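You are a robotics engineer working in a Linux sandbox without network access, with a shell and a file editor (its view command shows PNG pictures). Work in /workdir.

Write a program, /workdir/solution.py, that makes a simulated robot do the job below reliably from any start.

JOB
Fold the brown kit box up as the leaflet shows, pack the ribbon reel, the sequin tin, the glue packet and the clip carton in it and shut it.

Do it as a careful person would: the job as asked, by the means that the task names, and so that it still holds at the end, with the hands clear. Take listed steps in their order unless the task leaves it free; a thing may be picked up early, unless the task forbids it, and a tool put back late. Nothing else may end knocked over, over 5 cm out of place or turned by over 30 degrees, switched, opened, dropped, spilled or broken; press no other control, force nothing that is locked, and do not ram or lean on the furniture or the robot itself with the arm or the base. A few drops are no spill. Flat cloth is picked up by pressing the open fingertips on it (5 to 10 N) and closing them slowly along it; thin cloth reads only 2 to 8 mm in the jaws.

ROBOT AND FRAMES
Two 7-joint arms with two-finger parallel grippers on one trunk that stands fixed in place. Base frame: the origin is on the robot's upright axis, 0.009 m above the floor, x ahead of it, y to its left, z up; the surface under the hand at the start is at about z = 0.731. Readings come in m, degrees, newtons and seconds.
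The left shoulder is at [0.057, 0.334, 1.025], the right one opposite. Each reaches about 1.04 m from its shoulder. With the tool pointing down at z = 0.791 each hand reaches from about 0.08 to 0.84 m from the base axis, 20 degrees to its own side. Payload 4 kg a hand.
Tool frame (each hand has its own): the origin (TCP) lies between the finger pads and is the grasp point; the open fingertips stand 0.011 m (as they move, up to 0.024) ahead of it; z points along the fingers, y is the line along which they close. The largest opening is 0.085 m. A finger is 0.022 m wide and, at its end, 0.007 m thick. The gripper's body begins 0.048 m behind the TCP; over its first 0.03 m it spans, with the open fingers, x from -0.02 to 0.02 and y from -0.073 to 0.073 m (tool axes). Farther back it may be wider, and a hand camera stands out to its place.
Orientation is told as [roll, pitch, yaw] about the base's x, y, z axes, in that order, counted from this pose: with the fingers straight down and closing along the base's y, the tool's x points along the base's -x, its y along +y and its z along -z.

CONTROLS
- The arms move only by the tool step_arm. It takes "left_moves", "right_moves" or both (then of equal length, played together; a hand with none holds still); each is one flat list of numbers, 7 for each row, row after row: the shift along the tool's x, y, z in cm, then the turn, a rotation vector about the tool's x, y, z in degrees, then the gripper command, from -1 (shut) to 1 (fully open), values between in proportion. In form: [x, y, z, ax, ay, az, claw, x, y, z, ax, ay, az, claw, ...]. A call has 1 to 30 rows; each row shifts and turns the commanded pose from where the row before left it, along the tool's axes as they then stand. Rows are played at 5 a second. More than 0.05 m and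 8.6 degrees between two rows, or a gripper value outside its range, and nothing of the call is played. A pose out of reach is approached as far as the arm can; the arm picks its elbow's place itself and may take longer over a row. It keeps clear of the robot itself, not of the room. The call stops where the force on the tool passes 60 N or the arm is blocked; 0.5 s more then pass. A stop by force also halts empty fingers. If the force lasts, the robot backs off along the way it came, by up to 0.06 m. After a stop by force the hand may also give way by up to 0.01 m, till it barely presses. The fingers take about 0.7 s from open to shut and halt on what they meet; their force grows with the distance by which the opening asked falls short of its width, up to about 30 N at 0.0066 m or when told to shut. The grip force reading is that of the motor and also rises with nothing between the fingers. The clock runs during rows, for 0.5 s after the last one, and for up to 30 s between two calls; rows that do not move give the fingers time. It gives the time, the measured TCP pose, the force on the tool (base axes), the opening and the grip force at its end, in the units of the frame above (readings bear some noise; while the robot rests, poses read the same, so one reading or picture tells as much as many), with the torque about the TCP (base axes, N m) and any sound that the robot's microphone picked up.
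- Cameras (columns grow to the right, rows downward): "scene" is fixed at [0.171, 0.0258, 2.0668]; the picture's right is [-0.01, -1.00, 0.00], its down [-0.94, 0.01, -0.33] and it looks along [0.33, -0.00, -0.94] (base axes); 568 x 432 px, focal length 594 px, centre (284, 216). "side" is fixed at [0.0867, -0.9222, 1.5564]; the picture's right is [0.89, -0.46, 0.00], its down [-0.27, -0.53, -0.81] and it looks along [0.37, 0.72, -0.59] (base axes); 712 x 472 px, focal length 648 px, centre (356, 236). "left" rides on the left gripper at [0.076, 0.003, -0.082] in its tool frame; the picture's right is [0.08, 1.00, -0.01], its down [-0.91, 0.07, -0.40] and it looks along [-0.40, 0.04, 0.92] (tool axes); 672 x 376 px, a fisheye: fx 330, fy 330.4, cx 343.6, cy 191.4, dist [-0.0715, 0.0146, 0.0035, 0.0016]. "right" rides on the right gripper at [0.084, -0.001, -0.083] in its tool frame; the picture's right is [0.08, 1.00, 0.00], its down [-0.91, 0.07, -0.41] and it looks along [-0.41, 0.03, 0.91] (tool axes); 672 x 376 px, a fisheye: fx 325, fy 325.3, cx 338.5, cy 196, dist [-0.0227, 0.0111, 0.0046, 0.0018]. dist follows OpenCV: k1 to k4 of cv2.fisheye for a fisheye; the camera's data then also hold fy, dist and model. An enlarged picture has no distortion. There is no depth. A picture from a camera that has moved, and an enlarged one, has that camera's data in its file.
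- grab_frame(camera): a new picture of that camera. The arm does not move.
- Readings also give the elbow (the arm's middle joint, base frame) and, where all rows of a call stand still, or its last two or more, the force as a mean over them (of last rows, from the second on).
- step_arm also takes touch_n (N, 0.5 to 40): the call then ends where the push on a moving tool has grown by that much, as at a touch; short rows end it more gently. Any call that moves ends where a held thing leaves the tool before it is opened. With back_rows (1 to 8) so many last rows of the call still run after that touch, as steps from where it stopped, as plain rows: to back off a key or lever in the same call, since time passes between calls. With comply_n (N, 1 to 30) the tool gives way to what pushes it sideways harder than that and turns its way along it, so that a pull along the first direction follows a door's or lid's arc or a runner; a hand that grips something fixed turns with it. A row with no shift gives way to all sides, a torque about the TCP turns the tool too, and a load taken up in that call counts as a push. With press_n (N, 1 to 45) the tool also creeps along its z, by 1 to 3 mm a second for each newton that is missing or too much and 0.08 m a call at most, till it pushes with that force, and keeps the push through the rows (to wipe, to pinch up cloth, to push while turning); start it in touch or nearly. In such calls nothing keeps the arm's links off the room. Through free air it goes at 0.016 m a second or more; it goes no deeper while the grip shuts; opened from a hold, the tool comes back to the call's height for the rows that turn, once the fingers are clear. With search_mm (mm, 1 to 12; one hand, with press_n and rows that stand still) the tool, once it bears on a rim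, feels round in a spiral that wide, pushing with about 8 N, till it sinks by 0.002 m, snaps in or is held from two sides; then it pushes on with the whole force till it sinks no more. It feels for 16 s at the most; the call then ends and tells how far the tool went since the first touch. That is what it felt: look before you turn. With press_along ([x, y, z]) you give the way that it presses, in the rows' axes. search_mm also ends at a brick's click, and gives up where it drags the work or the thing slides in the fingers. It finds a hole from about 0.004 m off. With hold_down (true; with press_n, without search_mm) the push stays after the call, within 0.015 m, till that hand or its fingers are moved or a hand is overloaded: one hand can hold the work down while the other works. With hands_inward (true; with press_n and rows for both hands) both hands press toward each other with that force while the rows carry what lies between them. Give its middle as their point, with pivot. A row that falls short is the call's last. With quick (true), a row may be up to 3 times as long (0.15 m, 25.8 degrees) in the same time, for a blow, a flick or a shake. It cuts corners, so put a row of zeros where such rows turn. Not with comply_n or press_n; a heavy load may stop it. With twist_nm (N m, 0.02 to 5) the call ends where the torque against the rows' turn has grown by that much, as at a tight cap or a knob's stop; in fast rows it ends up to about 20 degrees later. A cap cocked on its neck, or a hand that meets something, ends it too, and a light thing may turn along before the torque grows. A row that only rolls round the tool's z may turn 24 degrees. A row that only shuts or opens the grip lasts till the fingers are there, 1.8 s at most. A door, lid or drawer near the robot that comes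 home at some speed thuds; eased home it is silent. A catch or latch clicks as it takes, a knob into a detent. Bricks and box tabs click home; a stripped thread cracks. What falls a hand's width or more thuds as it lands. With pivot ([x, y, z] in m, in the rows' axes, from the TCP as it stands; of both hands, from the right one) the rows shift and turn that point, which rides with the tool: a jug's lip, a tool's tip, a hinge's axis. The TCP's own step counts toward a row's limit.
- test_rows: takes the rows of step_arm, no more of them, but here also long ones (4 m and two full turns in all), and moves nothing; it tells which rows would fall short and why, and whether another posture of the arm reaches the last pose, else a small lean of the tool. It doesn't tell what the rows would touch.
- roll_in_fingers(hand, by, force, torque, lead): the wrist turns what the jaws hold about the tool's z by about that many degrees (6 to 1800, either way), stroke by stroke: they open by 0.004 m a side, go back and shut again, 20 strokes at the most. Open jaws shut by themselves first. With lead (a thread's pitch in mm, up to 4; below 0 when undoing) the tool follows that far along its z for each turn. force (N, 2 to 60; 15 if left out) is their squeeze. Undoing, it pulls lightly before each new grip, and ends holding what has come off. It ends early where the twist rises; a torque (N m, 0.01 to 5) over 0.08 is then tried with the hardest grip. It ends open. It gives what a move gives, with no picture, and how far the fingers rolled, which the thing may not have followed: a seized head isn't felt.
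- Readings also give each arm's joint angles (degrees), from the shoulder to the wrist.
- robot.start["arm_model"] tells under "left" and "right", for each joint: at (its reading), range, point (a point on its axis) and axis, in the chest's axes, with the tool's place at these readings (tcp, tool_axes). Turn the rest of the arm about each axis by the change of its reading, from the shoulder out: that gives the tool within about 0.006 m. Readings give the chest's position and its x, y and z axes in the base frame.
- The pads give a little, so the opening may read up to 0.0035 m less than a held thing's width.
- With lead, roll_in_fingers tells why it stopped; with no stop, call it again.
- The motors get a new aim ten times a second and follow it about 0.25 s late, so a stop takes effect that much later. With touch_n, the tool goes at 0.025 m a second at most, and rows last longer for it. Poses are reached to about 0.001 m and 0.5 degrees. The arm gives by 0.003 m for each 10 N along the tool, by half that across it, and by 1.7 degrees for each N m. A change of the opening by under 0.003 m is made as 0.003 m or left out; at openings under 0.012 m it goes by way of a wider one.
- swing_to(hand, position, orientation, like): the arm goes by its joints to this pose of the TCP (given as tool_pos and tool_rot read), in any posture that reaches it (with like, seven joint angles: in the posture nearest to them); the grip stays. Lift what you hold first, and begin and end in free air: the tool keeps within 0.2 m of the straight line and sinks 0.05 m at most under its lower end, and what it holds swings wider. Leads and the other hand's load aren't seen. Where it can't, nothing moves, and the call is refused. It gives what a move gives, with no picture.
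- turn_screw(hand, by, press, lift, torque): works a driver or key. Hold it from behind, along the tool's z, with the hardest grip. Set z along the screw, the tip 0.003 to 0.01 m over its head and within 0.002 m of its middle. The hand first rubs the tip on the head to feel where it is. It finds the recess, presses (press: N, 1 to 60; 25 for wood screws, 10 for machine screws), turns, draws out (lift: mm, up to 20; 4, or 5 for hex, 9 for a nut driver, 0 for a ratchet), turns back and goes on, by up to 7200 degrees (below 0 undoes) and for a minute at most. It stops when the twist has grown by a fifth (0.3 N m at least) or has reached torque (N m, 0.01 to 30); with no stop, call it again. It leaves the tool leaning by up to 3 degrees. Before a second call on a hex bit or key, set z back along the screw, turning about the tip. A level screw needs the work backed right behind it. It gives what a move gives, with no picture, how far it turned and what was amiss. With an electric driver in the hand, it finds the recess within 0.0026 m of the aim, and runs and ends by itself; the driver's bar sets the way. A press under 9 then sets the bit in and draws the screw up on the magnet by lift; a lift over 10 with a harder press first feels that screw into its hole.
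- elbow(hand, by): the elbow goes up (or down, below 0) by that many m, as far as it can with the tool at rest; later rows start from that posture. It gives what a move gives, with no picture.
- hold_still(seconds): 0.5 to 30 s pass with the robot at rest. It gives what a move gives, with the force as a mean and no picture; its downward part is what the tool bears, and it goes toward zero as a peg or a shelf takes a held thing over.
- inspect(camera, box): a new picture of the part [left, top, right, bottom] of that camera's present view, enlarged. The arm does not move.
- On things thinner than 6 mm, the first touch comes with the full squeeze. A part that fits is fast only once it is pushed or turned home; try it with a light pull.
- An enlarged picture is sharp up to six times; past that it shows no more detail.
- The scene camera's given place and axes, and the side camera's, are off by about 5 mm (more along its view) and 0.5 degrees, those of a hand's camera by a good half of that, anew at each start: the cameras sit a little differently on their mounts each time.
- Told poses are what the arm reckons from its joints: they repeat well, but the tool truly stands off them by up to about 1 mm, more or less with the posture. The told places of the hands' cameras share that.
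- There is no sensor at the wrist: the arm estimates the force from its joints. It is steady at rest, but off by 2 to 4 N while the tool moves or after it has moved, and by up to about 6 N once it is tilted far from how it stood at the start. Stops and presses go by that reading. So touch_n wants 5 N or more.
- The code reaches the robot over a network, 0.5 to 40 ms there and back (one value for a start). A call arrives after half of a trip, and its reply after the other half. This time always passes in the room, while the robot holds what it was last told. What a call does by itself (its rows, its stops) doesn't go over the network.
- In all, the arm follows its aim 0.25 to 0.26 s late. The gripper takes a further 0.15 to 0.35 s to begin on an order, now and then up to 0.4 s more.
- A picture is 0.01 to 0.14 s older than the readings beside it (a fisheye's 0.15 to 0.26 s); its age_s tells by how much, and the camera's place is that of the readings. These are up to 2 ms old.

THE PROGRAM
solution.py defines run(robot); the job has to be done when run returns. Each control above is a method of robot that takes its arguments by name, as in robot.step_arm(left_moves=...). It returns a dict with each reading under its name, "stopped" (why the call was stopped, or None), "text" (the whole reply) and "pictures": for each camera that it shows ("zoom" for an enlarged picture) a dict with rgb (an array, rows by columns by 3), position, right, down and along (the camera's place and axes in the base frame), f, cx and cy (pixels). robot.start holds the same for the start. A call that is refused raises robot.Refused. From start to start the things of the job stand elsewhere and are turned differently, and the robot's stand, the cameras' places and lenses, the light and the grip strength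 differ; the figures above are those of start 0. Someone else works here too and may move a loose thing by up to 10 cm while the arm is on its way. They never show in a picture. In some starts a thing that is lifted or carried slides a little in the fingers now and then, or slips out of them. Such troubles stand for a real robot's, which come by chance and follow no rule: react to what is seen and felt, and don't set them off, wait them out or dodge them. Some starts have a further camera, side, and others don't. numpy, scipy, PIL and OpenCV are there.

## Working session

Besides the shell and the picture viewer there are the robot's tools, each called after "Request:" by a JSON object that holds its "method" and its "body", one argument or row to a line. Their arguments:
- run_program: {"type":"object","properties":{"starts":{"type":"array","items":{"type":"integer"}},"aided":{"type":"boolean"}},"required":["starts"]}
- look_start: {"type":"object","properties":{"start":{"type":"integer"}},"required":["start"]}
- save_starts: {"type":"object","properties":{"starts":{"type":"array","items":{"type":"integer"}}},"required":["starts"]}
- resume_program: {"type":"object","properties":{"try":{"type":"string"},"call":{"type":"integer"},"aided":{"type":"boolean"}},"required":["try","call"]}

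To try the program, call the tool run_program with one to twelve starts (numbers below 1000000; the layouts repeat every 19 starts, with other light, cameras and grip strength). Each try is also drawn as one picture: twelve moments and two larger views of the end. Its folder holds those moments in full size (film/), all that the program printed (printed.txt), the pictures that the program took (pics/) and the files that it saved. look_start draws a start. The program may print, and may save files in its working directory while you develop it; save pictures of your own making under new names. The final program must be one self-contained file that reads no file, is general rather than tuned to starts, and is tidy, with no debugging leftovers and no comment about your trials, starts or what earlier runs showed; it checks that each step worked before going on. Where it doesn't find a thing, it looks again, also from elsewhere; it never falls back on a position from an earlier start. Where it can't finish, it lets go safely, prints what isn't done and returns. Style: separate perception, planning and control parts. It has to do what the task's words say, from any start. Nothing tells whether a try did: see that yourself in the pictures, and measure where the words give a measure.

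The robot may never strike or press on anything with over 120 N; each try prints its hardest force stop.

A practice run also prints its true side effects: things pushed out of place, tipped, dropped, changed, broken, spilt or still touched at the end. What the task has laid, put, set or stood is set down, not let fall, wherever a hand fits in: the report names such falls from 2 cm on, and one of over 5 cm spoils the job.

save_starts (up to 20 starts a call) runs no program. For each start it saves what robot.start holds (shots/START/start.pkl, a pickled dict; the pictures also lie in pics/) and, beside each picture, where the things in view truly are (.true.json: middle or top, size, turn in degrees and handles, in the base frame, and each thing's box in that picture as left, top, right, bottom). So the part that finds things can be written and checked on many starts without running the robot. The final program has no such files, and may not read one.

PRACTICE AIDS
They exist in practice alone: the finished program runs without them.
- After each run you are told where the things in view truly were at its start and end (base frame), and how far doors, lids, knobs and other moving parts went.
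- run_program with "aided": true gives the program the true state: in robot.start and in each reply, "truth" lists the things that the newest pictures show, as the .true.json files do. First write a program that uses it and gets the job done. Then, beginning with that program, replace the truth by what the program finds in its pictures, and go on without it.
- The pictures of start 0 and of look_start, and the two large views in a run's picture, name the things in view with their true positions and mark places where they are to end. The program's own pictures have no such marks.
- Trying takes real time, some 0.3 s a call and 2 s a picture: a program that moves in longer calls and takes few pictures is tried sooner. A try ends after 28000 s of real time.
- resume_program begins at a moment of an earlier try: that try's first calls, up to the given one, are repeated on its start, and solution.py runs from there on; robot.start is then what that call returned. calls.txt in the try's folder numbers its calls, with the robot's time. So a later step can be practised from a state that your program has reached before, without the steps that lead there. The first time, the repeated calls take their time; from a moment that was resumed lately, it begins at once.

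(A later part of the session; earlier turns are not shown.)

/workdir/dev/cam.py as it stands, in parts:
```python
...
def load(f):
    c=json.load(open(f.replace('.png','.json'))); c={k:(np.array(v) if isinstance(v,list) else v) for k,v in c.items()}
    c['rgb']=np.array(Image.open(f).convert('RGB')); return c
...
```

```bash
cd /workdir && cat dev/h.py dev/mock.py mk.sh dev/t1.py dev/t2.py dev/zm.py dev/ll.sh; cat old/d_arms.py; ls runs
```

```text
# ---- dev harness
import pickle,sys,time
LOG=open('log.txt','w')
def log(*a): print(*a,file=LOG,flush=True)
def f1(v): return ','.join('%.1f'%x for x in np.ravel(v))
class DEV: strict=True; n=0; F=None; arms=None; T={}; hist=[]; z=730.8
class Spy:
    def __init__(s,r): s.r=r; s.start=r.start; s.Refused=r.Refused
    def __getattr__(s,name):
        def call(**kw):
            r=getattr(s.r,name)(**kw); DEV.n+=1
            fr=sys._getframe(1)
            while fr.f_code.co_name in('move','wait','go','picture','zoom','truth','zoom_at','tframe','<listcomp>','<dictcomp>','look') and fr.f_back: fr=fr.f_back
            o=f'#{DEV.n} {fr.f_code.co_name}'
            if name in('step_arm','hold_still','swing_to') and DEV.arms:
                a=DEV.arms; old=a.reading; a.reading=r
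                DEV.hist.append((DEV.n,{h:(p/1000,R) for h,(p,R) in a.aim.items()},{k:v for k,v in r.items() if k not in('pictures','truth')}))
                for h in HANDS:
                    if h+'_moves' in kw or np.linalg.norm(np.subtract(r[h+'_tool_pos'],old[h+'_tool_pos']))>.0015:
                        F=DEV.F or Frame(0,0,0,0); e=(a.pose(h)[0]-a.aim[h][0])@F.axes; f=-a.force(h)@F.axes
                        o+=f" |{h[0]} {f1(F.local(a.tip(h)))}"
                        if np.linalg.norm(e)>1.5: o+=f" e={f1(e)} f={f1(f)}"
                        if a.width(h)>.5: o+=f" w={a.width(h):.1f}"
                        if np.linalg.norm(e)>5 and np.linalg.norm(f)<4 and not r['stopped']: o+=' SHORT'+str(np.round(r[h+'_joint angles']).astype(int).tolist())
                a.reading=old; pickle.dump(DEV.hist,open('hist.pkl','wb'))
                o+=' '+(r['stopped'] or '')[:90]+''.join(f' SOUND {v}' for k,v in r.items() if ('sound' in k or 'hear' in k) and v)
            else: o+=' '+name+' '+str(kw.get('camera',''))
            if name in('grab_frame','inspect') and r.get('truth'):
                T={t['name'].replace('brown kit box ',''):t for t in r['truth']}; DEV.T=T
                o+=' T: '+', '.join(f"{k}={t['now']:.1f}" for k,t in sorted(T.items()) if 'now' in t and abs(t['now'])>0.6)
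                if T.get('brown kit box',{}).get('tilt'): o+=f" tilt {T['brown kit box']['tilt']}"
            log(o)
            if DEV.strict and r.get('stopped') and 'touch_n' not in kw: raise SystemError('stopped')
            return r
        return call
PIV={'front wall':(0,86.5),'back wall':(0,-86.5),'right side':(-81.5,0),'left side':(81.5,0)}
def tframe(robot,cam='scene'):
    if cam: robot.grab_frame(camera=cam)
    T=DEV.T; A=[];B=[]; pv=dict(PIV)
    flat=lambda n: n in T and abs(T[n]['now'])<4
    if flat('back wall'):
        pv['lid']=(0,-134.5)
        if flat('lid'): pv['lid flap']=(0,-296.7); pv['right lid wing']=(-76.5,-216.5); pv['left lid wing']=(76.5,-216.5)
    if flat('front wall'): pv['wall top']=(0,135)
    for k,m in pv.items():
        if k in T: A.append(m);B.append(T[k]['pivot'][:2])
    if 'brown kit box' in T: A.append((0,0));B.append(T['brown kit box']['centre'][:2])
    if len(A)<2: log('   frame kept'); return DEV.F
    A=np.array(A)@[1,1j];B=np.array(B)*1000@[1,1j]
    r=((B-B.mean())*np.conj(A-A.mean())).sum(); r/=abs(r); o=B.mean()-r*A.mean()
    log('   frame',f1([o.real,o.imag,np.degrees(np.angle(r))]),len(A))
    DEV.F=Frame(o.real,o.imag,DEV.z,np.degrees(np.angle(r))); return DEV.F
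CAMS={'scene':{"position": [171, 25.8, 2066.8], "right": [-0.0135, -0.9999, 0.0], "down": [-0.9441, 0.0128, -0.3295], "along": [0.3295, -0.0045, -0.9442], "f": 593.5, "cx": 284.0, "cy": 216.0},'side':{"position": [86.7, -922.2, 1556.4], "right": [0.8883, -0.4592, 0.0], "down": [-0.2724, -0.5269, -0.8051], "along": [0.3697, 0.7152, -0.5931], "f": 648.4, "cx": 356.0, "cy": 236.0}}
def zoom_at(robot,c,pt,half):
    cam=CAMS[c]; d=np.asarray(pt)-np.array(cam['position']); z=d@np.array(cam['along'])
    x=cam['cx']+cam['f']*(d@np.array(cam['right']))/z; y=cam['cy']+cam['f']*(d@np.array(cam['down']))/z; k=half*cam['f']/z
    return robot.inspect(camera=c,box=[int(round(b)) for b in[x-k,y-k*.66,x+k,y+k*.66]])
def dev_start(robot,n):
    DEV.n=n; robot=Spy(robot); DEV.arms=Arms(robot); return robot,DEV.arms
def dev_resume(robot,n,aim):
    robot,A=dev_start(robot,n)
    for h,(p,R) in aim.items(): A.aim[h]=(np.array(p)*1000,np.array(R))
    return robot,A
"""kinematic stand-in: checks hand-hand clearance, reach and row limits of solution.py"""
import numpy as np,pickle,sys,os,importlib.util,glob
from scipy.spatial.transform import Rotation as Rot
R0=np.diag([-1.,1,-1]); SH={'left':np.array([57,334,1025.]),'right':np.array([57,-334,1025.])}
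def prims(w):
    t=-32.94+np.sqrt(57.15**2-(w/2-4.9)**2); k=63+w/8.5
    return [('finger','b',(-11,11,-w/2-13,w/2+13,t-38,t)),('link1','b',(-18,18,-(w/2+k+15)/2+6,(w/2+k+15)/2-6,-36,t-38)),('link2','b',(-20,20,-k,k,-80,-36)),('base','c',(42,-145,-70)),('cam','b',(40,104,-22,22,-115,-66)),('wrist','c',(47,-355,-145))]
def pts(w):
    o=[]
    for n,k,a in prims(w):
        if k=='b': o+=[np.stack(np.meshgrid(*[np.linspace(a[2*i],a[2*i+1],int((a[2*i+1]-a[2*i])/14)+2) for i in range(3)]),-1).reshape(-1,3)]
        else: t,z=np.meshgrid(np.linspace(0,6.28,20),np.arange(a[1],a[2]+1,15)); o+=[np.c_[a[0]*np.cos(t.ravel()),a[0]*np.sin(t.ravel()),z.ravel()]]
    return np.vstack(o),np.concatenate([[p[0]]*len(x) for p,x in zip(prims(w),o)])
def clear(a,b):
    P,names=pts(a[2]); P=(P@a[1].T+a[0]-b[0])@b[1]; best=(1e9,)
    for n,k,g in prims(b[2]):
        if k=='b': g=np.reshape(g,(3,2)); q=np.abs(P-g.mean(1))-(g[:,1]-g[:,0])/2
        else: q=np.c_[np.hypot(P[:,0],P[:,1])-g[0],np.abs(P[:,2]-(g[1]+g[2])/2)-(g[2]-g[1])/2]
        d=np.linalg.norm(np.maximum(q,0),axis=1)+np.minimum(q.max(1),0); i=d.argmin(); best=min(best,(round(d[i],1),str(names[i]),n))
    return best
def forearm(h,p,R):
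    w=p-309.5*R[:,2]; d=w-SH[h]; L=min(np.linalg.norm(d),734); d=d/np.linalg.norm(d); a=(421**2-314**2+L*L)/(2*L); r=np.sqrt(max(421**2-a*a,0))
    side=np.cross([0,0,1],d); side/=np.linalg.norm(side); up=np.cross(d,side); e=SH[h]+a*d+r*(up*.7+side*.71*(1 if h=='left' else -1))
    return np.vstack([np.linspace(e,w,16),np.linspace(w,p-145*R[:,2],9)])
class Mock:
    class Refused(Exception): pass
    def __init__(s,start):
        s.start=start; s.n=0; s.t=0
        s.s={h:[np.array(start[h+'_tool_pos'])*1000,Rot.from_euler('xyz',start[h+'_tool_rot'],degrees=True).as_matrix()@R0,start[h+'_width']*1000] for h in SH}
    def reply(s):
        r=dict(s.start); r['stopped']=None; r['truth']=[]; s.n+=1
        for h,(p,R,w) in s.s.items():
            r[h+'_tool_pos']=p/1000; r[h+'_tool_rot']=Rot.from_matrix(R@R0).as_euler('xyz',degrees=True); r[h+'_width']=w/1000
        return r
    def step_arm(s,**kw):
        rows={h:np.reshape(kw[h+'_moves'],(-1,7)) for h in SH if h+'_moves' in kw}; worst=(1e9,); reach=0; near=999
        n=len(next(iter(rows.values()))); s.t+=n*.2+.5
        for i in range(n):
            old={h:list(v) for h,v in s.s.items()}
            for f in(.5,1):
                for h,r in rows.items():
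                    r=r[i]; assert np.linalg.norm(r[:3])<=5 and np.linalg.norm(r[3:6])<=8.6 and abs(r[6])<=1,r
                    p,R,w=old[h]; s.s[h]=[p+R@r[:3]*10*f,R@Rot.from_rotvec(r[3:6]*f,degrees=True).as_matrix(),(r[6]+1)*42.5]
                    reach=max(reach,np.linalg.norm(s.s[h][0]-309.5*s.s[h][1][:,2]-SH[h]))
                    near=min(near,np.linalg.norm(s.s[h][0]-309.5*s.s[h][1][:,2]-SH[h]))
                worst=min(worst,clear(s.s['left'],s.s['right'])+(i,),(round(np.linalg.norm(forearm('left',*s.s['left'][:2])[:,None]-forearm('right',*s.s['right'][:2]),axis=2).min()-95,1),'arm','arm',i))
        if worst[0]<LIM or reach>730 or near<290:
            fr=sys._getframe(1)
            while fr.f_code.co_name in('call','move'): fr=fr.f_back
            print(f'call {s.n+1} {fr.f_code.co_name}:{fr.f_lineno} clearance',*worst,'reach %.0f..%.0f'%(near,reach))
        return s.reply()
    def hold_still(s,seconds): s.t+=seconds; return s.reply()
    def grab_frame(s,camera): return s.reply()
    def inspect(s,camera,box): return s.reply()
LIM=10
if __name__=='__main__':
    start=pickle.load(open('shots/0/start.pkl','rb'))
    if len(sys.argv)>1:
        start.update([h for h in pickle.load(open(glob.glob(f'runs/{sys.argv[1]}_*/hist.pkl')[0],'rb')) if h[0]<=int(sys.argv[2])][-1][2])
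    sp=importlib.util.spec_from_file_location('sol',os.path.abspath('solution.py')); os.makedirs('/tmp/m',exist_ok=True); os.chdir('/tmp/m')
    m=importlib.util.module_from_spec(sp); sp.loader.exec_module(m); m.give=lambda h,t: np.zeros((3,3)); r=Mock(start); m.run(r); print('mock ok: calls',r.n,'time %.0f'%r.t)
#!/bin/bash
# mk.sh file [run call]
cat src/a_base.py src/d_arms.py dev/h.py dev/ops2.py $1 > solution.py
if [ -n "$2" ]; then python3 - $2 $3 >> solution.py <<'P'
import pickle,glob,sys
n=int(sys.argv[2]); h=[h for h in pickle.load(open(glob.glob(f'runs/{sys.argv[1]}_*/hist.pkl')[0],'rb')) if h[0]<=n][-1]
print('RESUME=',(n,{k:(p.tolist(),R.tolist()) for k,(p,R) in h[1].items()}))
P
fi
python3 dev/mock.py $2 $3
import pickle,glob,time,sys
exec(''.join(open('src/'+f).read() for f in('a_base.py','b_box.py','c_sight.py')))
from PIL import Image
PV={'front wall':(0,86.5),'back wall':(0,-86.5),'right side':(-81.5,0),'left side':(81.5,0),'lid':(0,-134.5),'lid flap':(0,-296.7),'right lid wing':(-76.5,-216.5),'left lid wing':(76.5,-216.5),'wall top':(0,135)}
def truth(T):
    A=[(0,0)];B=[T['brown kit box']['centre'][:2]]
    for k,m in PV.items():
        if 'brown kit box '+k in T: A.append(m);B.append(T['brown kit box '+k]['pivot'][:2])
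    A=np.array(A)@[1,1j];B=np.array(B)*1000@[1,1j]
    r=((B-B.mean())*np.conj(A-A.mean())).sum(); r/=abs(r); o=B.mean()-r*A.mean()
    b=T['brown kit box']; return np.array([o.real,o.imag,(sum(b['foot_top_z'])+b['centre'][2])/3*1000-1.5,np.degrees(np.angle(r))])
def draw(S,v,reach=2):
    im=v.rgb.astype(np.uint8).copy(); n,p,N,px=v.silhouette(S.frame,S.angles); e=v.card_edges(S.frame,S.angles,S.card[v.camera],reach)[3]-np.sum(px*N,1)
    for q,x in zip(px,e): cv2.circle(im,tuple(np.round(q).astype(int).tolist()),1,(0,0,255) if np.isnan(x) else (0,255,0) if abs(x)<2 else (255,0,0),-1)
    return im,e
if __name__=='__main__':
  np.set_printoptions(precision=1,suppress=True,linewidth=200); ims=[]
  for d in sorted(glob.glob('runs/045_*')):
    R=pickle.load(open(d+'/shots.pkl','rb')); T={}
    for c,r in R: T.update({t['name']:t for t in r['truth']})
    t=truth(T); S=Sight(); H=pickle.load(open(d+'/hist.pkl','rb')); V=[S.view(c,r,H[max(i-1,0)//2][2]) for i,(c,r) in enumerate(R)]; t0=time.time()
    ok=S.find_blank(V[0]); err=lambda: np.r_[S.frame.origin[:2]-t[:2],S.frame.yaw-t[3]]
    o=f'{d[-2:]} {T["brown kit box"]["size"]} {ok} {err()} {time.time()-t0:.1f}s'; t0=time.time()
    S.frame=Frame(*S.frame.origin[:2],t[2],S.frame.yaw)
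    for v in V[3:5]: S.learn_card(v)
    q=S.fit([V[0]]+V[3:],mounts=True,reaches=(25,12,5,2))
    print(o,'| BA %.2f'%q,err(),f'{time.time()-t0:.1f}s',S.mounts['left'],S.mounts['right'],[round(float(np.nanmedian(abs(draw(S,v)[1]))),2) for v in V[3:]])
    ims.append(draw(S,V[-1])[0])
  Image.fromarray(np.vstack([np.hstack(ims[i:i+2]) for i in(2,4)])).save('pics/a.png')
exec(open('dev/t1.py').read().split("if __name__")[0])
np.set_printoptions(precision=1,suppress=True,linewidth=200); ims=[]
def cases():
    for d in sorted(glob.glob('runs/045_*')):
        R=pickle.load(open(d+'/shots.pkl','rb')); T={}
        for c,r in R: T.update({t['name']:t for t in r['truth']})
        yield d[-2:],R[0][1],pickle.load(open(d+'/hist.pkl','rb'))[0][2],T
    for s in range(19):
        r=pickle.load(open(f'shots/{s}/start.pkl','rb')); T={}
        for f in glob.glob(f'shots/{s}/pics/*.true.json'): T.update({t['name']:t for t in __import__('json').load(open(f))['things']})
        yield str(s),r,r,T
LAY={}
for n,r,rd,T in cases():
    t=truth(T); S=Sight(); v=S.view('scene',r,rd); ok=S.find_blank(v); t0=time.time()
    o=f'{n} {ok} {np.r_[S.frame.origin[:2]-t[:2],S.frame.yaw-t[3]]}'
    B=S.borders(v); G=level_grid((500,0),600,S.frame.origin[2],4); im=np.nan_to_num(v.colours(G)).astype(np.uint8); px=lambda p: tuple(np.round((p-G[0,0])[1::-1]/4).astype(int).tolist())
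    for b in B:
        if b: a=np.cross(UP,b.inward)*b.half_length; cv2.line(im,px(b.point-a),px(b.point+a),(255,0,0))
    for k in KINDS:
        th=S.find_thing(v,k,np.array([500,0,S.frame.origin[2]+16]),600,2.0)
        if th: cv2.circle(im,px(th.middle),10,(255,0,255))
        o+=f' | {k[:4]} '+(f"{np.linalg.norm(th.middle[:2]-np.array(T[k]['centre'][:2])*1000):.0f} s{S.score:.2f}" if th else 'none')
    print(o,'%.1fs'%(time.time()-t0)); im=np.ascontiguousarray(im[::-1,::-1][55:245]); cv2.putText(im,n,(3,185),0,.7,(255,255,0),2); ims.append(im)
    d=np.r_[t[:2]-S.frame.origin[:2],0]; LAY[n]=(t,[tuple(b._replace(point=b.point+d)) if b else None for b in B],{k:T[k] for k in KINDS})
pickle.dump(LAY,open('dev/lay.pkl','wb'))
ims+=[ims[0]*0]*3
Image.fromarray(np.vstack([np.hstack(ims[i:i+6]) for i in range(0,30,6)])).save('pics/a.png')
import sys,glob
from PIL import Image
# usage: zm.py pattern cols scale [l t r b] [slice]
d=sorted(glob.glob('/workdir/runs/*'))[-1]
pat=sys.argv[1]
fs=sorted(glob.glob(pat if '/' in pat else d+'/pics/'+pat+'.png')); fs=[f for f in fs if '/000_' not in f]
cols=int(sys.argv[2]); sc=float(sys.argv[3]); rest=sys.argv[4:]
if len(rest) in(1,5): fs=eval('fs['+rest[-1]+']') if ',' not in rest[-1] else [fs[int(i)] for i in rest[-1].split(',') if i]
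ims=[Image.open(f).convert('RGB') for f in fs]
if len(rest)>=4: ims=[i.crop(tuple(map(int,rest[:4]))) for i in ims]
ims=[i.resize((int(i.width*sc),int(i.height*sc)),Image.LANCZOS) for i in ims]
w=max(i.width for i in ims);h=max(i.height for i in ims)
W=Image.new('RGB',(w*min(cols,len(ims)),h*((len(ims)+cols-1)//cols)))
for k,i in enumerate(ims): W.paste(i,(w*(k%cols),h*(k//cols)))
W.save('/workdir/pics/a.png'); print([f.split('/')[-1][:-4] for f in fs])
dev/last.sh | sed 's/grab_frame //; s/left front ear/FE+/; s/right front ear/FE-/; s/left back ear/BE+/; s/right back ear/BE-/; s/left side/S+/; s/right side/S-/; s/left lid wing/W+/; s/right lid wing/W-/; s/front wall/A/; s/wall top/B/; s/inner wall/C/; s/back wall/back/; s/lid flap/flap/' | sed "s/A=8[89].., //; s/C=8[89].., //; s/, B=9[01]..//" | sed "s/FE.=8[89].., //g; s/, S.=\(89\|90\)..//g"
# ======================================================================== control

SHOULDER = {'left': np.array([57.0, 334.0, 1025.0]), 'right': np.array([57.0, -334.0, 1025.0])}
FINGER = 7.0


def tip_length(width):
    """How far the fingertips stand ahead of the TCP at this opening."""
    return -32.94 + np.sqrt(57.15 ** 2 - (width / 2 - 4.9) ** 2)


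def give(hand, tip):
    """The arm's compliance at this place, in mm/N."""
    out = (tip - SHOULDER[hand]) * [1, 1, 0]
    reach = np.linalg.norm(out)
    axes = np.column_stack([out / reach, np.cross(UP, out / reach), UP])
    scale = reach / 600
    return axes @ np.array([[0.64, 0, 0.26], [0, 0.95 * scale, 0], [0.26, 0, 0.68 * scale ** 2]]) @ axes.T


class Arms:
    """Moves both hands through absolute waypoints."""

    def __init__(self, robot):
        self.robot = robot
        self.reading = robot.start
        self.aim = {hand: self.pose(hand) for hand in HANDS}
        self.opening = {hand: self.width(hand) for hand in HANDS}
        self.sag = {hand: np.zeros(3) for hand in HANDS}

    def pose(self, hand):
        axes = Rotation.from_euler('xyz', self.reading[hand + '_tool_rot'], degrees=True).as_matrix() @ FINGERS_DOWN
        return 1000 * np.array(self.reading[hand + '_tool_pos']), axes

    def width(self, hand):
        return float(np.clip(1000 * self.reading[hand + '_width'], 0, 85))

    def force(self, hand):
        return np.array(self.reading[hand + '_wrist_force'])

    def tip(self, hand):
        place, axes = self.pose(hand)
        return place + axes[:, 2] * tip_length(self.width(hand))

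    def _poses(self, hand, ways, step, spin):
        """TCP poses and openings, one for each row, along the waypoints."""
        (place, axes), poses = self.aim[hand], []
        for way in ways:
            goal = way.tip - way.axes[:, 2] * tip_length(way.width) + give(hand, way.tip) @ way.push - self.sag[hand]
            twist = Rotation.from_matrix(axes.T @ way.axes).as_rotvec()
            rows = int(max(np.linalg.norm(goal - place) / step, np.degrees(np.linalg.norm(twist)) / spin)) + 1
            for part in np.arange(1, rows + 1) / rows:
                poses.append((place + (goal - place) * part, axes @ Rotation.from_rotvec(twist * part).as_matrix(), way.width))
            place, axes = goal, way.axes
        return poses

    def _rows(self, hand, poses):
        (place, axes), rows = self.aim[hand], []
        for goal, goal_axes, width in poses:
            rows += [*(axes.T @ (goal - place) / 10), *Rotation.from_matrix(axes.T @ goal_axes).as_rotvec(degrees=True), width / 42.5 - 1]
            place, axes = goal, goal_axes
        return [float(number) for number in rows]

    def move(self, paths, step=45, spin=8.4, **options):
        """Play a path for one hand or both; tell why it was stopped, if it was."""
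        poses = {hand: self._poses(hand, ways, step, spin) for hand, ways in paths.items()}
        length = max(map(len, poses.values()))
        for first in range(0, length, 30):
            rows = {}
            for hand, whole in poses.items():
                part = (whole + whole[-1:] * (length - len(whole)))[first:first + 30]
                rows[hand + '_moves'] = self._rows(hand, part)
                self.aim[hand], self.opening[hand] = part[-1][:2], part[-1][2]
            self.reading = self.robot.step_arm(**rows, **options)
            if 'out of reach' in self.reading['text']:
                raise Trouble('a pose was out of reach')
            if self.reading['stopped']:
                self.aim = {hand: self.pose(hand) for hand in HANDS}
                return self.reading['stopped']
        return None

    def trim(self, hand):
        """Make up for how far a hand that hangs free stands off its aim."""
        self.sag[hand] = np.clip(0.75 * (self.pose(hand)[0] - self.aim[hand][0]), -3, 3)

    def wait(self, seconds):
        self.reading = self.robot.hold_still(seconds=seconds)


002_start0
003_start0
004_start0
005_start0
006_start0
007_start0
008_start0
009_start0
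010_start0
011_start0
012_start0
013_start0
014_start0
015_start0
016_start0
017_start0
018_start0
019_start0
020_start0
021_start0
022_start0
023_start0
024_start0
025_start0
026_start0
027_start0
028_start0
029_start0
030_start0
031_start0
032_start0
033_start0
034_start0
035_start0
036_start0
037_start0
038_start0
039_start0
040_start0
041_start0
042_start0
043_start0
044_start0
045_start20
045_start21
045_start24
045_start27
045_start29
045_start32
045_start33
045_start37
```

View /workdir/start0/pics/000_scene.png

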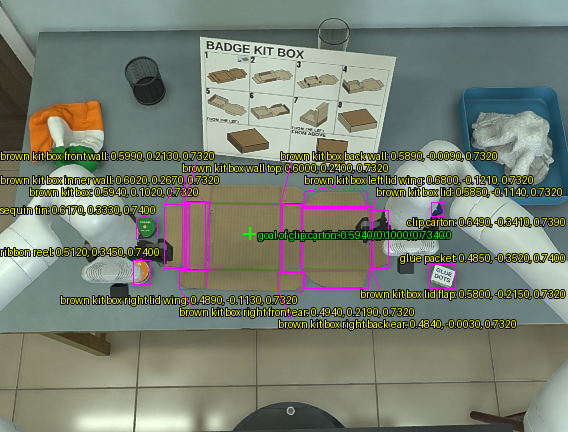

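```bash
cd /workdir && python3 dev/t2.py | cut -c1-170
```

```text
20 True [-8.4 -2.5  0.5] | ribb 11 s0.72 | sequ 13 s0.63 | glue 4 s0.61 | clip 8 s0.66 0.8s
21 True [ 0.3 -6.1 -0.4] | ribb 6 s0.65 | sequ 6 s0.70 | glue 8 s0.78 | clip 8 s0.63 0.8s
24 True [ 0.7 -1.8  0.5] | ribb 4 s0.61 | sequ 4 s0.56 | glue 5 s0.59 | clip 3 s0.46 0.7s
27 True [ 1.1 -3.2 -0.2] | ribb 4 s0.68 | sequ 6 s0.42 | glue 2 s0.67 | clip 1 s0.56 0.7s
29 True [ 6.5  6.7 -0. ] | ribb 7 s0.55 | sequ 7 s0.65 | glue 11 s0.68 | clip 13 s0.62 0.8s
32 True [0.9 0.3 0.3] | ribb 3 s0.64 | sequ 4 s0.59 | glue 2 s0.48 | clip 3 s0.57 0.8s
33 True [ 6.5  3.3 -0.1] | ribb 8 s0.83 | sequ 7 s0.50 | glue 7 s0.75 | clip 9 s0.45 0.7s
37 True [ 2.7 -0.5 -0.1] | ribb 4 s0.66 | sequ 5 s0.64 | glue 4 s0.77 | clip 4 s0.51 0.8s
0 True [-8.6 10.6  0.6] | ribb none | sequ 10 s0.46 | glue 14 s0.56 | clip none 0.7s
1 True [0.1 7.4 0.1] | ribb 6 s0.64 | sequ 6 s0.59 | glue 10 s0.64 | clip 12 s0.56 0.8s
2 True [5.5 2.1 0.3] | ribb 1 s0.58 | sequ 4 s0.53 | glue 8 s0.70 | clip 7 s0.49 0.7s
3 True [-5.1 -1.8  0.1] | ribb 7 s0.64 | sequ 12 s0.49 | glue 3 s0.71 | clip none 0.7s
4 True [ 0.1 -9.8  0.5] | ribb 15 s0.63 | sequ 15 s0.70 | glue none | clip none 0.6s
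5 True [ 4.7 -7.1  0.5] | ribb 10 s0.47 | sequ 8 s0.38 | glue none | clip 9 s0.43 0.7s
6 True [-5.8 -7.  -0.2] | ribb none | sequ none | glue 8 s0.58 | clip none 0.7s
7 True [-2.3 -5.4  0. ] | ribb 2 s0.52 | sequ 3 s0.57 | glue 7 s0.56 | clip 4 s0.51 0.8s
8 True [ 8.2  8.9 -0.7] | ribb 16 s0.56 | sequ 14 s0.46 | glue 9 s0.61 | clip 10 s0.52 0.8s
9 True [-7.2 17.5  0.7] | ribb 18 s0.62 | sequ 21 s0.58 | glue 21 s0.67 | clip none 0.7s
10 True [-13.9  -2.6   0.2] | ribb 15 s0.61 | sequ 17 s0.63 | glue 13 s0.64 | clip 15 s0.65 0.8s
11 True [ 11.2 -11.    0.4] | ribb 15 s0.47 | sequ 16 s0.33 | glue 14 s0.86 | clip 15 s0.40 0.8s
12 True [-2.7  2.9  0. ] | ribb 3 s0.76 | sequ none | glue 5 s0.69 | clip 10 s0.58 0.8s
13 True [ 0.3 -1.9  0.4] | ribb 1 s0.66 | sequ 2 s0.49 | glue 3 s0.67 | clip none 0.7s
14 True [ 6.  -1.4  0.2] | ribb none | sequ 6 s0.35 | glue 6 s0.79 | clip 8 s0.40 0.7s
15 True [-13.7   2.8  -0.1] | ribb 13 s0.56 | sequ 12 s0.45 | glue 15 s0.71 | clip 13 s0.32 0.7s
16 True [-12.3   1.1  -0.3] | ribb none | sequ 11 s0.31 | glue 16 s0.59 | clip 16 s0.48 0.6s
17 True [ -4.7 -13.7   0.1] | ribb 14 s0.61 | sequ 12 s0.50 | glue 14 s0.50 | clip 12 s0.62 0.7s
18 True [-0.2 -5.1  0.1] | ribb 6 s0.65 | sequ 8 s0.61 | glue 4 s0.68 | clip 1 s0.54 0.7s
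```

View /workdir/pics/a.png

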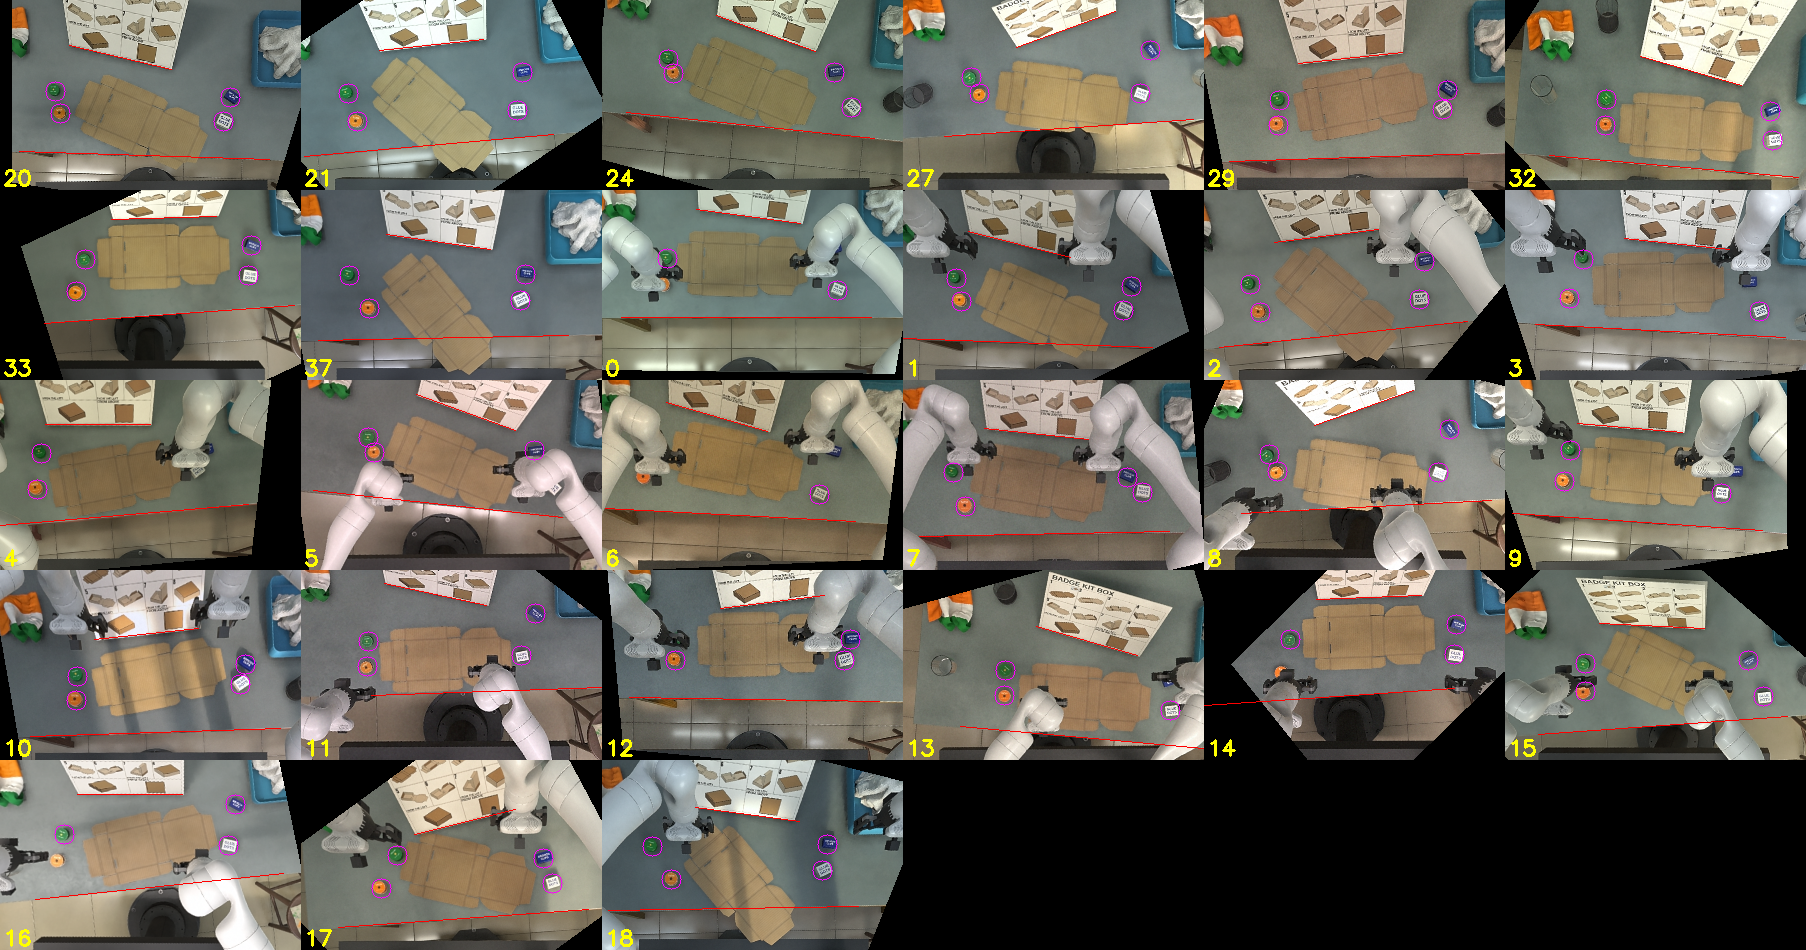

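```bash
cd /workdir && for r in 028 029 030; do echo "== $r"; cat runs/${r}_start0/log.txt | sed 's/grab_frame //; s/left front ear/FE+/; s/right front ear/FE-/; s/left back ear/BE+/; s/right back ear/BE-/; s/left side/S+/; s/right side/S-/; s/front wall/A/; s/wall top/B/; s/inner wall/C/' | cut -c1-190 | head -48; done
```

```text
== 028
#76 run |r -45.9,84.2,24.6 w=9.4 
chest axes: [[1.0, 0.0, 0.0004], [0.0, 1.0, 0.0002], [-0.0004, -0.0002, 1.0]]
#77 <lambda> right T: A=90.5, C=119.1, FE+=90.0, S+=87.9, FE-=90.0, S-=87.9, B=60.3
#78 run |r -46.6,84.1,24.7 e=-1.5,0.5,0.7 f=1.4,0.3,0.8 w=13.3 
chest axes: [[1.0, 0.0, 0.0005], [0.0, 1.0, 0.0002], [-0.0005, -0.0002, 1.0]]
#79 <lambda> right T: A=89.2, C=99.6, FE+=89.7, S+=88.2, FE-=89.7, S-=88.2, B=72.5
#80 run |r -46.3,83.8,24.4 w=13.3 
chest axes: [[1.0, 0.0, 0.0004], [0.0, 1.0, 0.0002], [-0.0004, -0.0002, 1.0]]
#81 <lambda> right T: A=89.2, C=99.8, FE+=89.7, S+=88.2, FE-=89.7, S-=88.2, B=72.4
#82 run |l 44.7,80.4,51.5 e=8.5,-4.0,21.3 f=-3.9,4.1,-31.5 
#83 <lambda> right T: A=89.2, C=99.6, FE+=89.7, S+=88.2, FE-=89.7, S-=88.2, B=72.6
#84 run |r -46.3,84.2,24.4 e=-1.3,0.7,0.5 f=1.0,-2.3,1.0 w=12.5 
#85 <lambda> right T: A=89.4, C=103.0, FE+=89.8, S+=88.2, FE-=89.8, S-=88.2, B=70.9
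#86 run |l 44.8,82.2,64.3 |r -44.2,82.8,24.4 w=9.4 
#87 run |r -45.8,83.6,24.8 w=41.0 
#88 <lambda> right T: A=87.3, C=93.2, FE+=89.3, S+=87.0, FE-=89.3, S-=87.0, B=51.7
== 029
#76 run |l 44.8,80.6,51.8 e=5.0,-2.5,13.9 f=-1.6,2.7,-22.0 |r -46.2,83.7,18.8 e=-1.1,0.2,2.8 f=-0.0,2.2,-0.7 w=15.2 
#77 <lambda> right T: A=89.1, C=98.8, FE+=89.7, S+=88.2, FE-=89.7, S-=88.2, B=73.0
#78 run |r -46.9,84.8,16.2 e=-1.8,1.2,0.7 f=1.6,-2.2,-0.5 w=9.7 
29.3 ["right joints allow a turn about the tool's z of: [330.0, -70.0]"] ['stopped', 'text', "right joints allow a turn about the tool's z of", 'truth', 'pictures']
#79 <lambda> right T: A=90.0, C=107.4, FE+=89.6, S+=88.5, FE-=89.6, S-=88.5, B=72.9
#80 run |r -46.9,84.8,16.2 e=-1.8,1.2,0.7 f=3.9,-2.4,0.3 w=9.4 
29.9 ["right joints allow a turn about the tool's z of: [330.0, -70.0]"] ['stopped', 'text', "right joints allow a turn about the tool's z of", 'truth', 'pictures']
#81 <lambda> right T: A=90.0, C=107.0, FE+=89.6, S+=88.5, FE-=89.6, S-=88.5, B=73.2
#82 run |r -46.8,85.0,16.1 e=-1.8,1.4,0.6 f=2.0,-1.8,0.5 w=9.4 
30.5 ["right joints allow a turn about the tool's z of: [330.0, -70.0]"] ['stopped', 'text', "right joints allow a turn about the tool's z of", 'truth', 'pictures']
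#83 <lambda> right T: A=90.0, C=106.6, FE+=89.6, S+=88.5, FE-=89.6, S-=88.5, B=73.7
#84 run |l 44.9,79.6,51.1 e=9.6,-5.1,23.2 f=-4.8,4.8,-34.2 
#85 <lambda> right T: A=90.0, C=106.1, FE+=89.6, S+=88.5, FE-=89.6, S-=88.5, B=74.2
#86 run |l 44.9,82.5,63.3 e=0.1,0.5,-1.7 f=-1.7,0.3,0.0 
#87 run |r -45.9,84.1,16.8 w=40.6 
#88 <lambda> right T: A=89.8, C=108.1, FE+=89.6, S+=88.4, FE-=89.6, S-=88.4, B=70.6
== 030
#89 run |r -0.2,-129.9,109.7 
#90 run |r -0.5,-129.0,109.9 
#91 run |l 0.0,78.3,64.8 
#92 <lambda> left T: A=89.8, C=108.1, FE+=89.6, S+=88.4, FE-=89.6, S-=88.4, B=70.6
#93 run |l -2.0,79.0,52.1 e=1.2,0.3,5.9 f=1.2,-0.3,-14.2 
[]
#94 <lambda> left T: A=90.3, C=105.0, FE+=90.1, S+=88.5, FE-=90.1, S-=88.5, B=73.8
#95 run |l -1.9,78.5,51.5 e=4.4,-1.0,11.6 f=-0.9,0.3,-22.8  SOUND click, click
['heard: click, click']
#96 <lambda> left T: A=90.5, C=98.6, FE+=90.1, S+=88.9, FE-=90.1, S-=88.9, B=80.4
#97 run |l -1.8,78.3,50.6 e=7.9,-2.4,18.1 f=-3.5,1.3,-31.7 
[]
#98 <lambda> left T: A=90.5, C=93.5, FE+=89.9, S+=89.1, FE-=89.9, S-=89.1, B=87.1
#99 run 
[]
#100 <lambda> left T: A=90.4, C=88.3, FE+=89.9, S+=89.5, FE-=89.9, S-=89.5, B=92.3
#101 run |l 0.2,77.9,89.8 
#102 <lambda> left T: A=89.4, C=88.3, S+=89.5, FE-=89.6, S-=89.5, B=90.8
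   frame 542.2,101.7,-0.6 6
#103 run |l -0.0,10.7,4.2 e=4.5,-1.3,11.8 f=1.2,0.1,-22.4 
#104 ear |r 123.4,-116.9,9.7 e=-0.6,1.5,-0.3 f=-0.3,-0.6,0.6 
#105 ear |r 53.4,-54.9,8.5 
#106 ear right T: A=89.4, C=88.3, BE+=160.0, S+=90.1, S-=89.5, B=90.8
#107 ear |r 57.7,-113.8,79.0 
#108 ear right T: A=89.4, C=88.3, BE+=81.9, S+=90.1, S-=89.5, B=90.8
#109 run |r 0.4,-140.1,80.1 
#110 ear |r -123.3,-119.0,10.8 
#111 ear |r -54.2,-54.2,8.3 
#112 ear right T: A=89.4, C=88.4, BE+=81.9, S+=90.1, BE-=162.4, S-=90.7, B=90.8
#113 ear |r -57.5,-113.7,80.4 
#114 ear right T: A=89.4, C=88.4, BE+=81.9, S+=90.1, BE-=86.6, S-=90.7, B=90.8
#115 run |l 0.7,9.9,79.3 |r -140.0,-260.4,79.0 
#116 run |l 1.0,-201.4,6.6 e=6.1,-5.6,25.5 f=3.4,-4.9,-35.2 
#117 run right T: C=88.4, BE+=81.9, S+=90.1, BE-=86.6, S-=90.7
   frame 543.4,100.7,-0.4 8
```

```bash
cd /workdir && cat dev/e16.py; python3 - <<'P'
import json,glob,pickle,numpy as np
names={}
for s in range(19):
    for f in glob.glob(f'shots/{s}/pics/*.true.json'):
        for t in json.load(open(f))['things']:
            if not t['name'].startswith('brown'): names.setdefault(t['name'],{})[s]=t
for n,d in names.items(): print(n,len(d),{k:v for k,v in list(d.values())[0].items() if k in('centre','size','yaw','tilt','foot_top_z')})
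L=pickle.load(open('dev/lay.pkl','rb'))
for k in ('ribbon reel','sequin tin','glue packet','clip carton'):
    c=np.array([v[2][k]['centre'] for v in L.values()])*1000; sh=np.array([57,334*np.sign(c[:,1].mean())]); d=np.linalg.norm(c[:,:2]-sh,axis=1)
    print(k,c.min(0),c.max(0),d.min().round(),d.max().round(),[round(v[2][k].get('yaw',0)) for v in L.values()][:27] if 'c' in k[:1] or 'g' in k[:1] else '')
print(L['0'][0],L['0'][1])
print(sorted(round(1000*np.linalg.norm(np.subtract(v[2]['glue packet']['centre'],v[2]['clip carton']['centre']))) for v in L.values()))
print(sorted(round(1000*np.linalg.norm(np.subtract(v[2]['ribbon reel']['centre'],v[2]['sequin tin']['centre']))) for v in L.values()))
for s in range(19):
    r=pickle.load(open(f'shots/{s}/start.pkl','rb')); b=L[str(s)][1][1]
    print(s,[ (np.round(np.array(r[h+'_tool_pos'])*1000).astype(int).tolist(), round(r[h+'_tool_rot'][2]), round(float((np.array(r[h+'_tool_pos'])*1000-b[0])@b[1]))) for h in('left','right')])
P
```

```text
def run(robot):
    robot,A=dev_start(robot,0); out=[]
    def shot(c):
        r=robot.grab_frame(camera=c); out.append((c,r)); pickle.dump(out,open('shots.pkl','wb'))
    G=Frame(0,0,735,0)
    A.move({'left':[G.way((400,520,270),G.tool(0))]*3,'right':[G.way((400,-520,270),G.tool(0))]*3})
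    shot('scene'); shot('left'); shot('right')
    DEV.F=Frame(500,50,735,0); DEV.z=735; F=tframe(robot,None)
    x,y,_=F.world((0,-60,0)); x=np.clip(x,400,520)
    for yaw,z in((0,210),(135,150),(270,180)):
        A.move({'left':[G.way((x,y+140,z),G.tool(yaw))]*3,'right':[G.way((x,y-140,z),G.tool(-yaw))]*3})
        shot('left'); shot('right')
ribbon reel 19 {'centre': [0.512, 0.345, 0.74], 'size': [0.053, 0.053, 0.018], 'yaw': -66.0, 'tilt': 0, 'foot_top_z': [0.731, 0.749]}
sequin tin 19 {'centre': [0.617, 0.333, 0.74], 'size': [0.051, 0.051, 0.019], 'yaw': -93.0, 'tilt': 0, 'foot_top_z': [0.731, 0.749]}
glue packet 19 {'centre': [0.485, -0.352, 0.74], 'size': [0.047, 0.038, 0.019], 'yaw': -113.0, 'tilt': 0, 'foot_top_z': [0.731, 0.75]}
clip carton 19 {'centre': [0.649, -0.341, 0.739], 'size': [0.051, 0.033, 0.018], 'yaw': -75.0, 'tilt': 0, 'foot_top_z': [0.731, 0.748]}
box leaflet 1 {'centre': [0.734, 0.018, 0.866], 'size': [0.42, 0.193, 0.265], 'yaw': -84.0, 'tilt': 0, 'foot_top_z': [0.734, 0.999]}
tumbler 1 {'centre': [0.471, 0.537, 0.782], 'size': [0.08, 0.078, 0.092], 'yaw': -19.0, 'tilt': 0, 'foot_top_z': [0.736, 0.828]}
white t-shirt 1 {'centre': [0.732, -0.494, 0.781]}
ribbon reel [374. 196. 739.] [589. 468. 757.] 320.0 532.0 
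sequin tin [474. 193. 740.] [649. 451. 758.] 419.0 592.0 
glue packet [ 317. -467.  739.] [ 557. -182.  758.] 292.0 500.0 [-116, -85, -134, -110, -56, -84, -99, -66, -113, -116, -85, -72, -54, -134, -115, -99, -110, -98, -56, -79, -75, -84, -99, -83, -103, -73, -66]
clip carton [ 434. -461.  739.] [ 718. -218.  757.] 398.0 661.0 [-125, -80, -83, -143, -125, -71, -111, -97, -75, -125, -80, -87, -74, -83, -106, -112, -143, -92, -125, -130, -85, -71, -111, -62, -118, -74, -97]
[593.99482116 102.18741763 730.83333333  -2.51190049] [(array([381.60066099,  12.22837248, 738.        ]), array([1., 0., 0.]), 500.0), (array([784.70293439,   5.0896178 , 738.        ]), array([-0.99026807,  0.1391731 , -0.        ]), 210.0)]
[84, 84, 86, 90, 91, 103, 104, 104, 105, 108, 108, 117, 117, 120, 121, 124, 153, 153, 155, 158, 158, 164, 164, 176, 176, 176, 182]
[64, 64, 76, 76, 87, 95, 95, 98, 98, 103, 103, 103, 105, 106, 110, 118, 118, 129, 130, 134, 135, 145, 146, 146, 157, 157, 171]
0 [([464, 284, 1012], 0, 356), ([506, -196, 975], 0, 248)]
1 [([480, 255, 1023], 0, 209), ([446, -110, 1059], 0, 153)]
2 [([537, 431, 1031], 0, 115), ([525, -140, 1002], 0, 196)]
3 [([494, 228, 1064], 0, 209), ([481, -254, 1014], 0, 172)]
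4 [([545, 536, 967], 0, 158), ([456, -59, 968], 0, 247)]
5 [([494, 226, 1018], 0, 331), ([518, -164, 1040], 0, 175)]
6 [([455, 298, 1053], 0, 316), ([524, -145, 1026], 0, 128)]
7 [([482, 252, 990], 0, 204), ([441, -129, 1050], 0, 205)]
8 [([493, 230, 1005], 0, 158), ([518, -163, 993], 0, 269)]
9 [([544, 294, 976], 0, 169), ([437, -145, 1054], 0, 238)]
10 [([511, 185, 969], 0, 110), ([507, -196, 1034], 0, 153)]
11 [([467, 278, 1076], 0, 341), ([524, -142, 1032], 0, 198)]
12 [([490, 234, 990], 0, 225), ([508, -192, 981], 0, 259)]
13 [([374, 36, 1032], 0, 261), ([451, -363, 1069], 0, 77)]
14 [([506, 197, 985], 0, 252), ([521, -298, 1034], 0, 254)]
15 [([509, 191, 1028], 0, 172), ([495, -226, 1022], 0, 164)]
16 [([537, 325, 1007], 0, 220), ([512, -182, 1041], 0, 245)]
17 [([439, 135, 1058], 0, 151), ([488, -238, 1036], 0, 194)]
18 [([494, 226, 976], 0, 197), ([499, -336, 983], 0, 114)]
```

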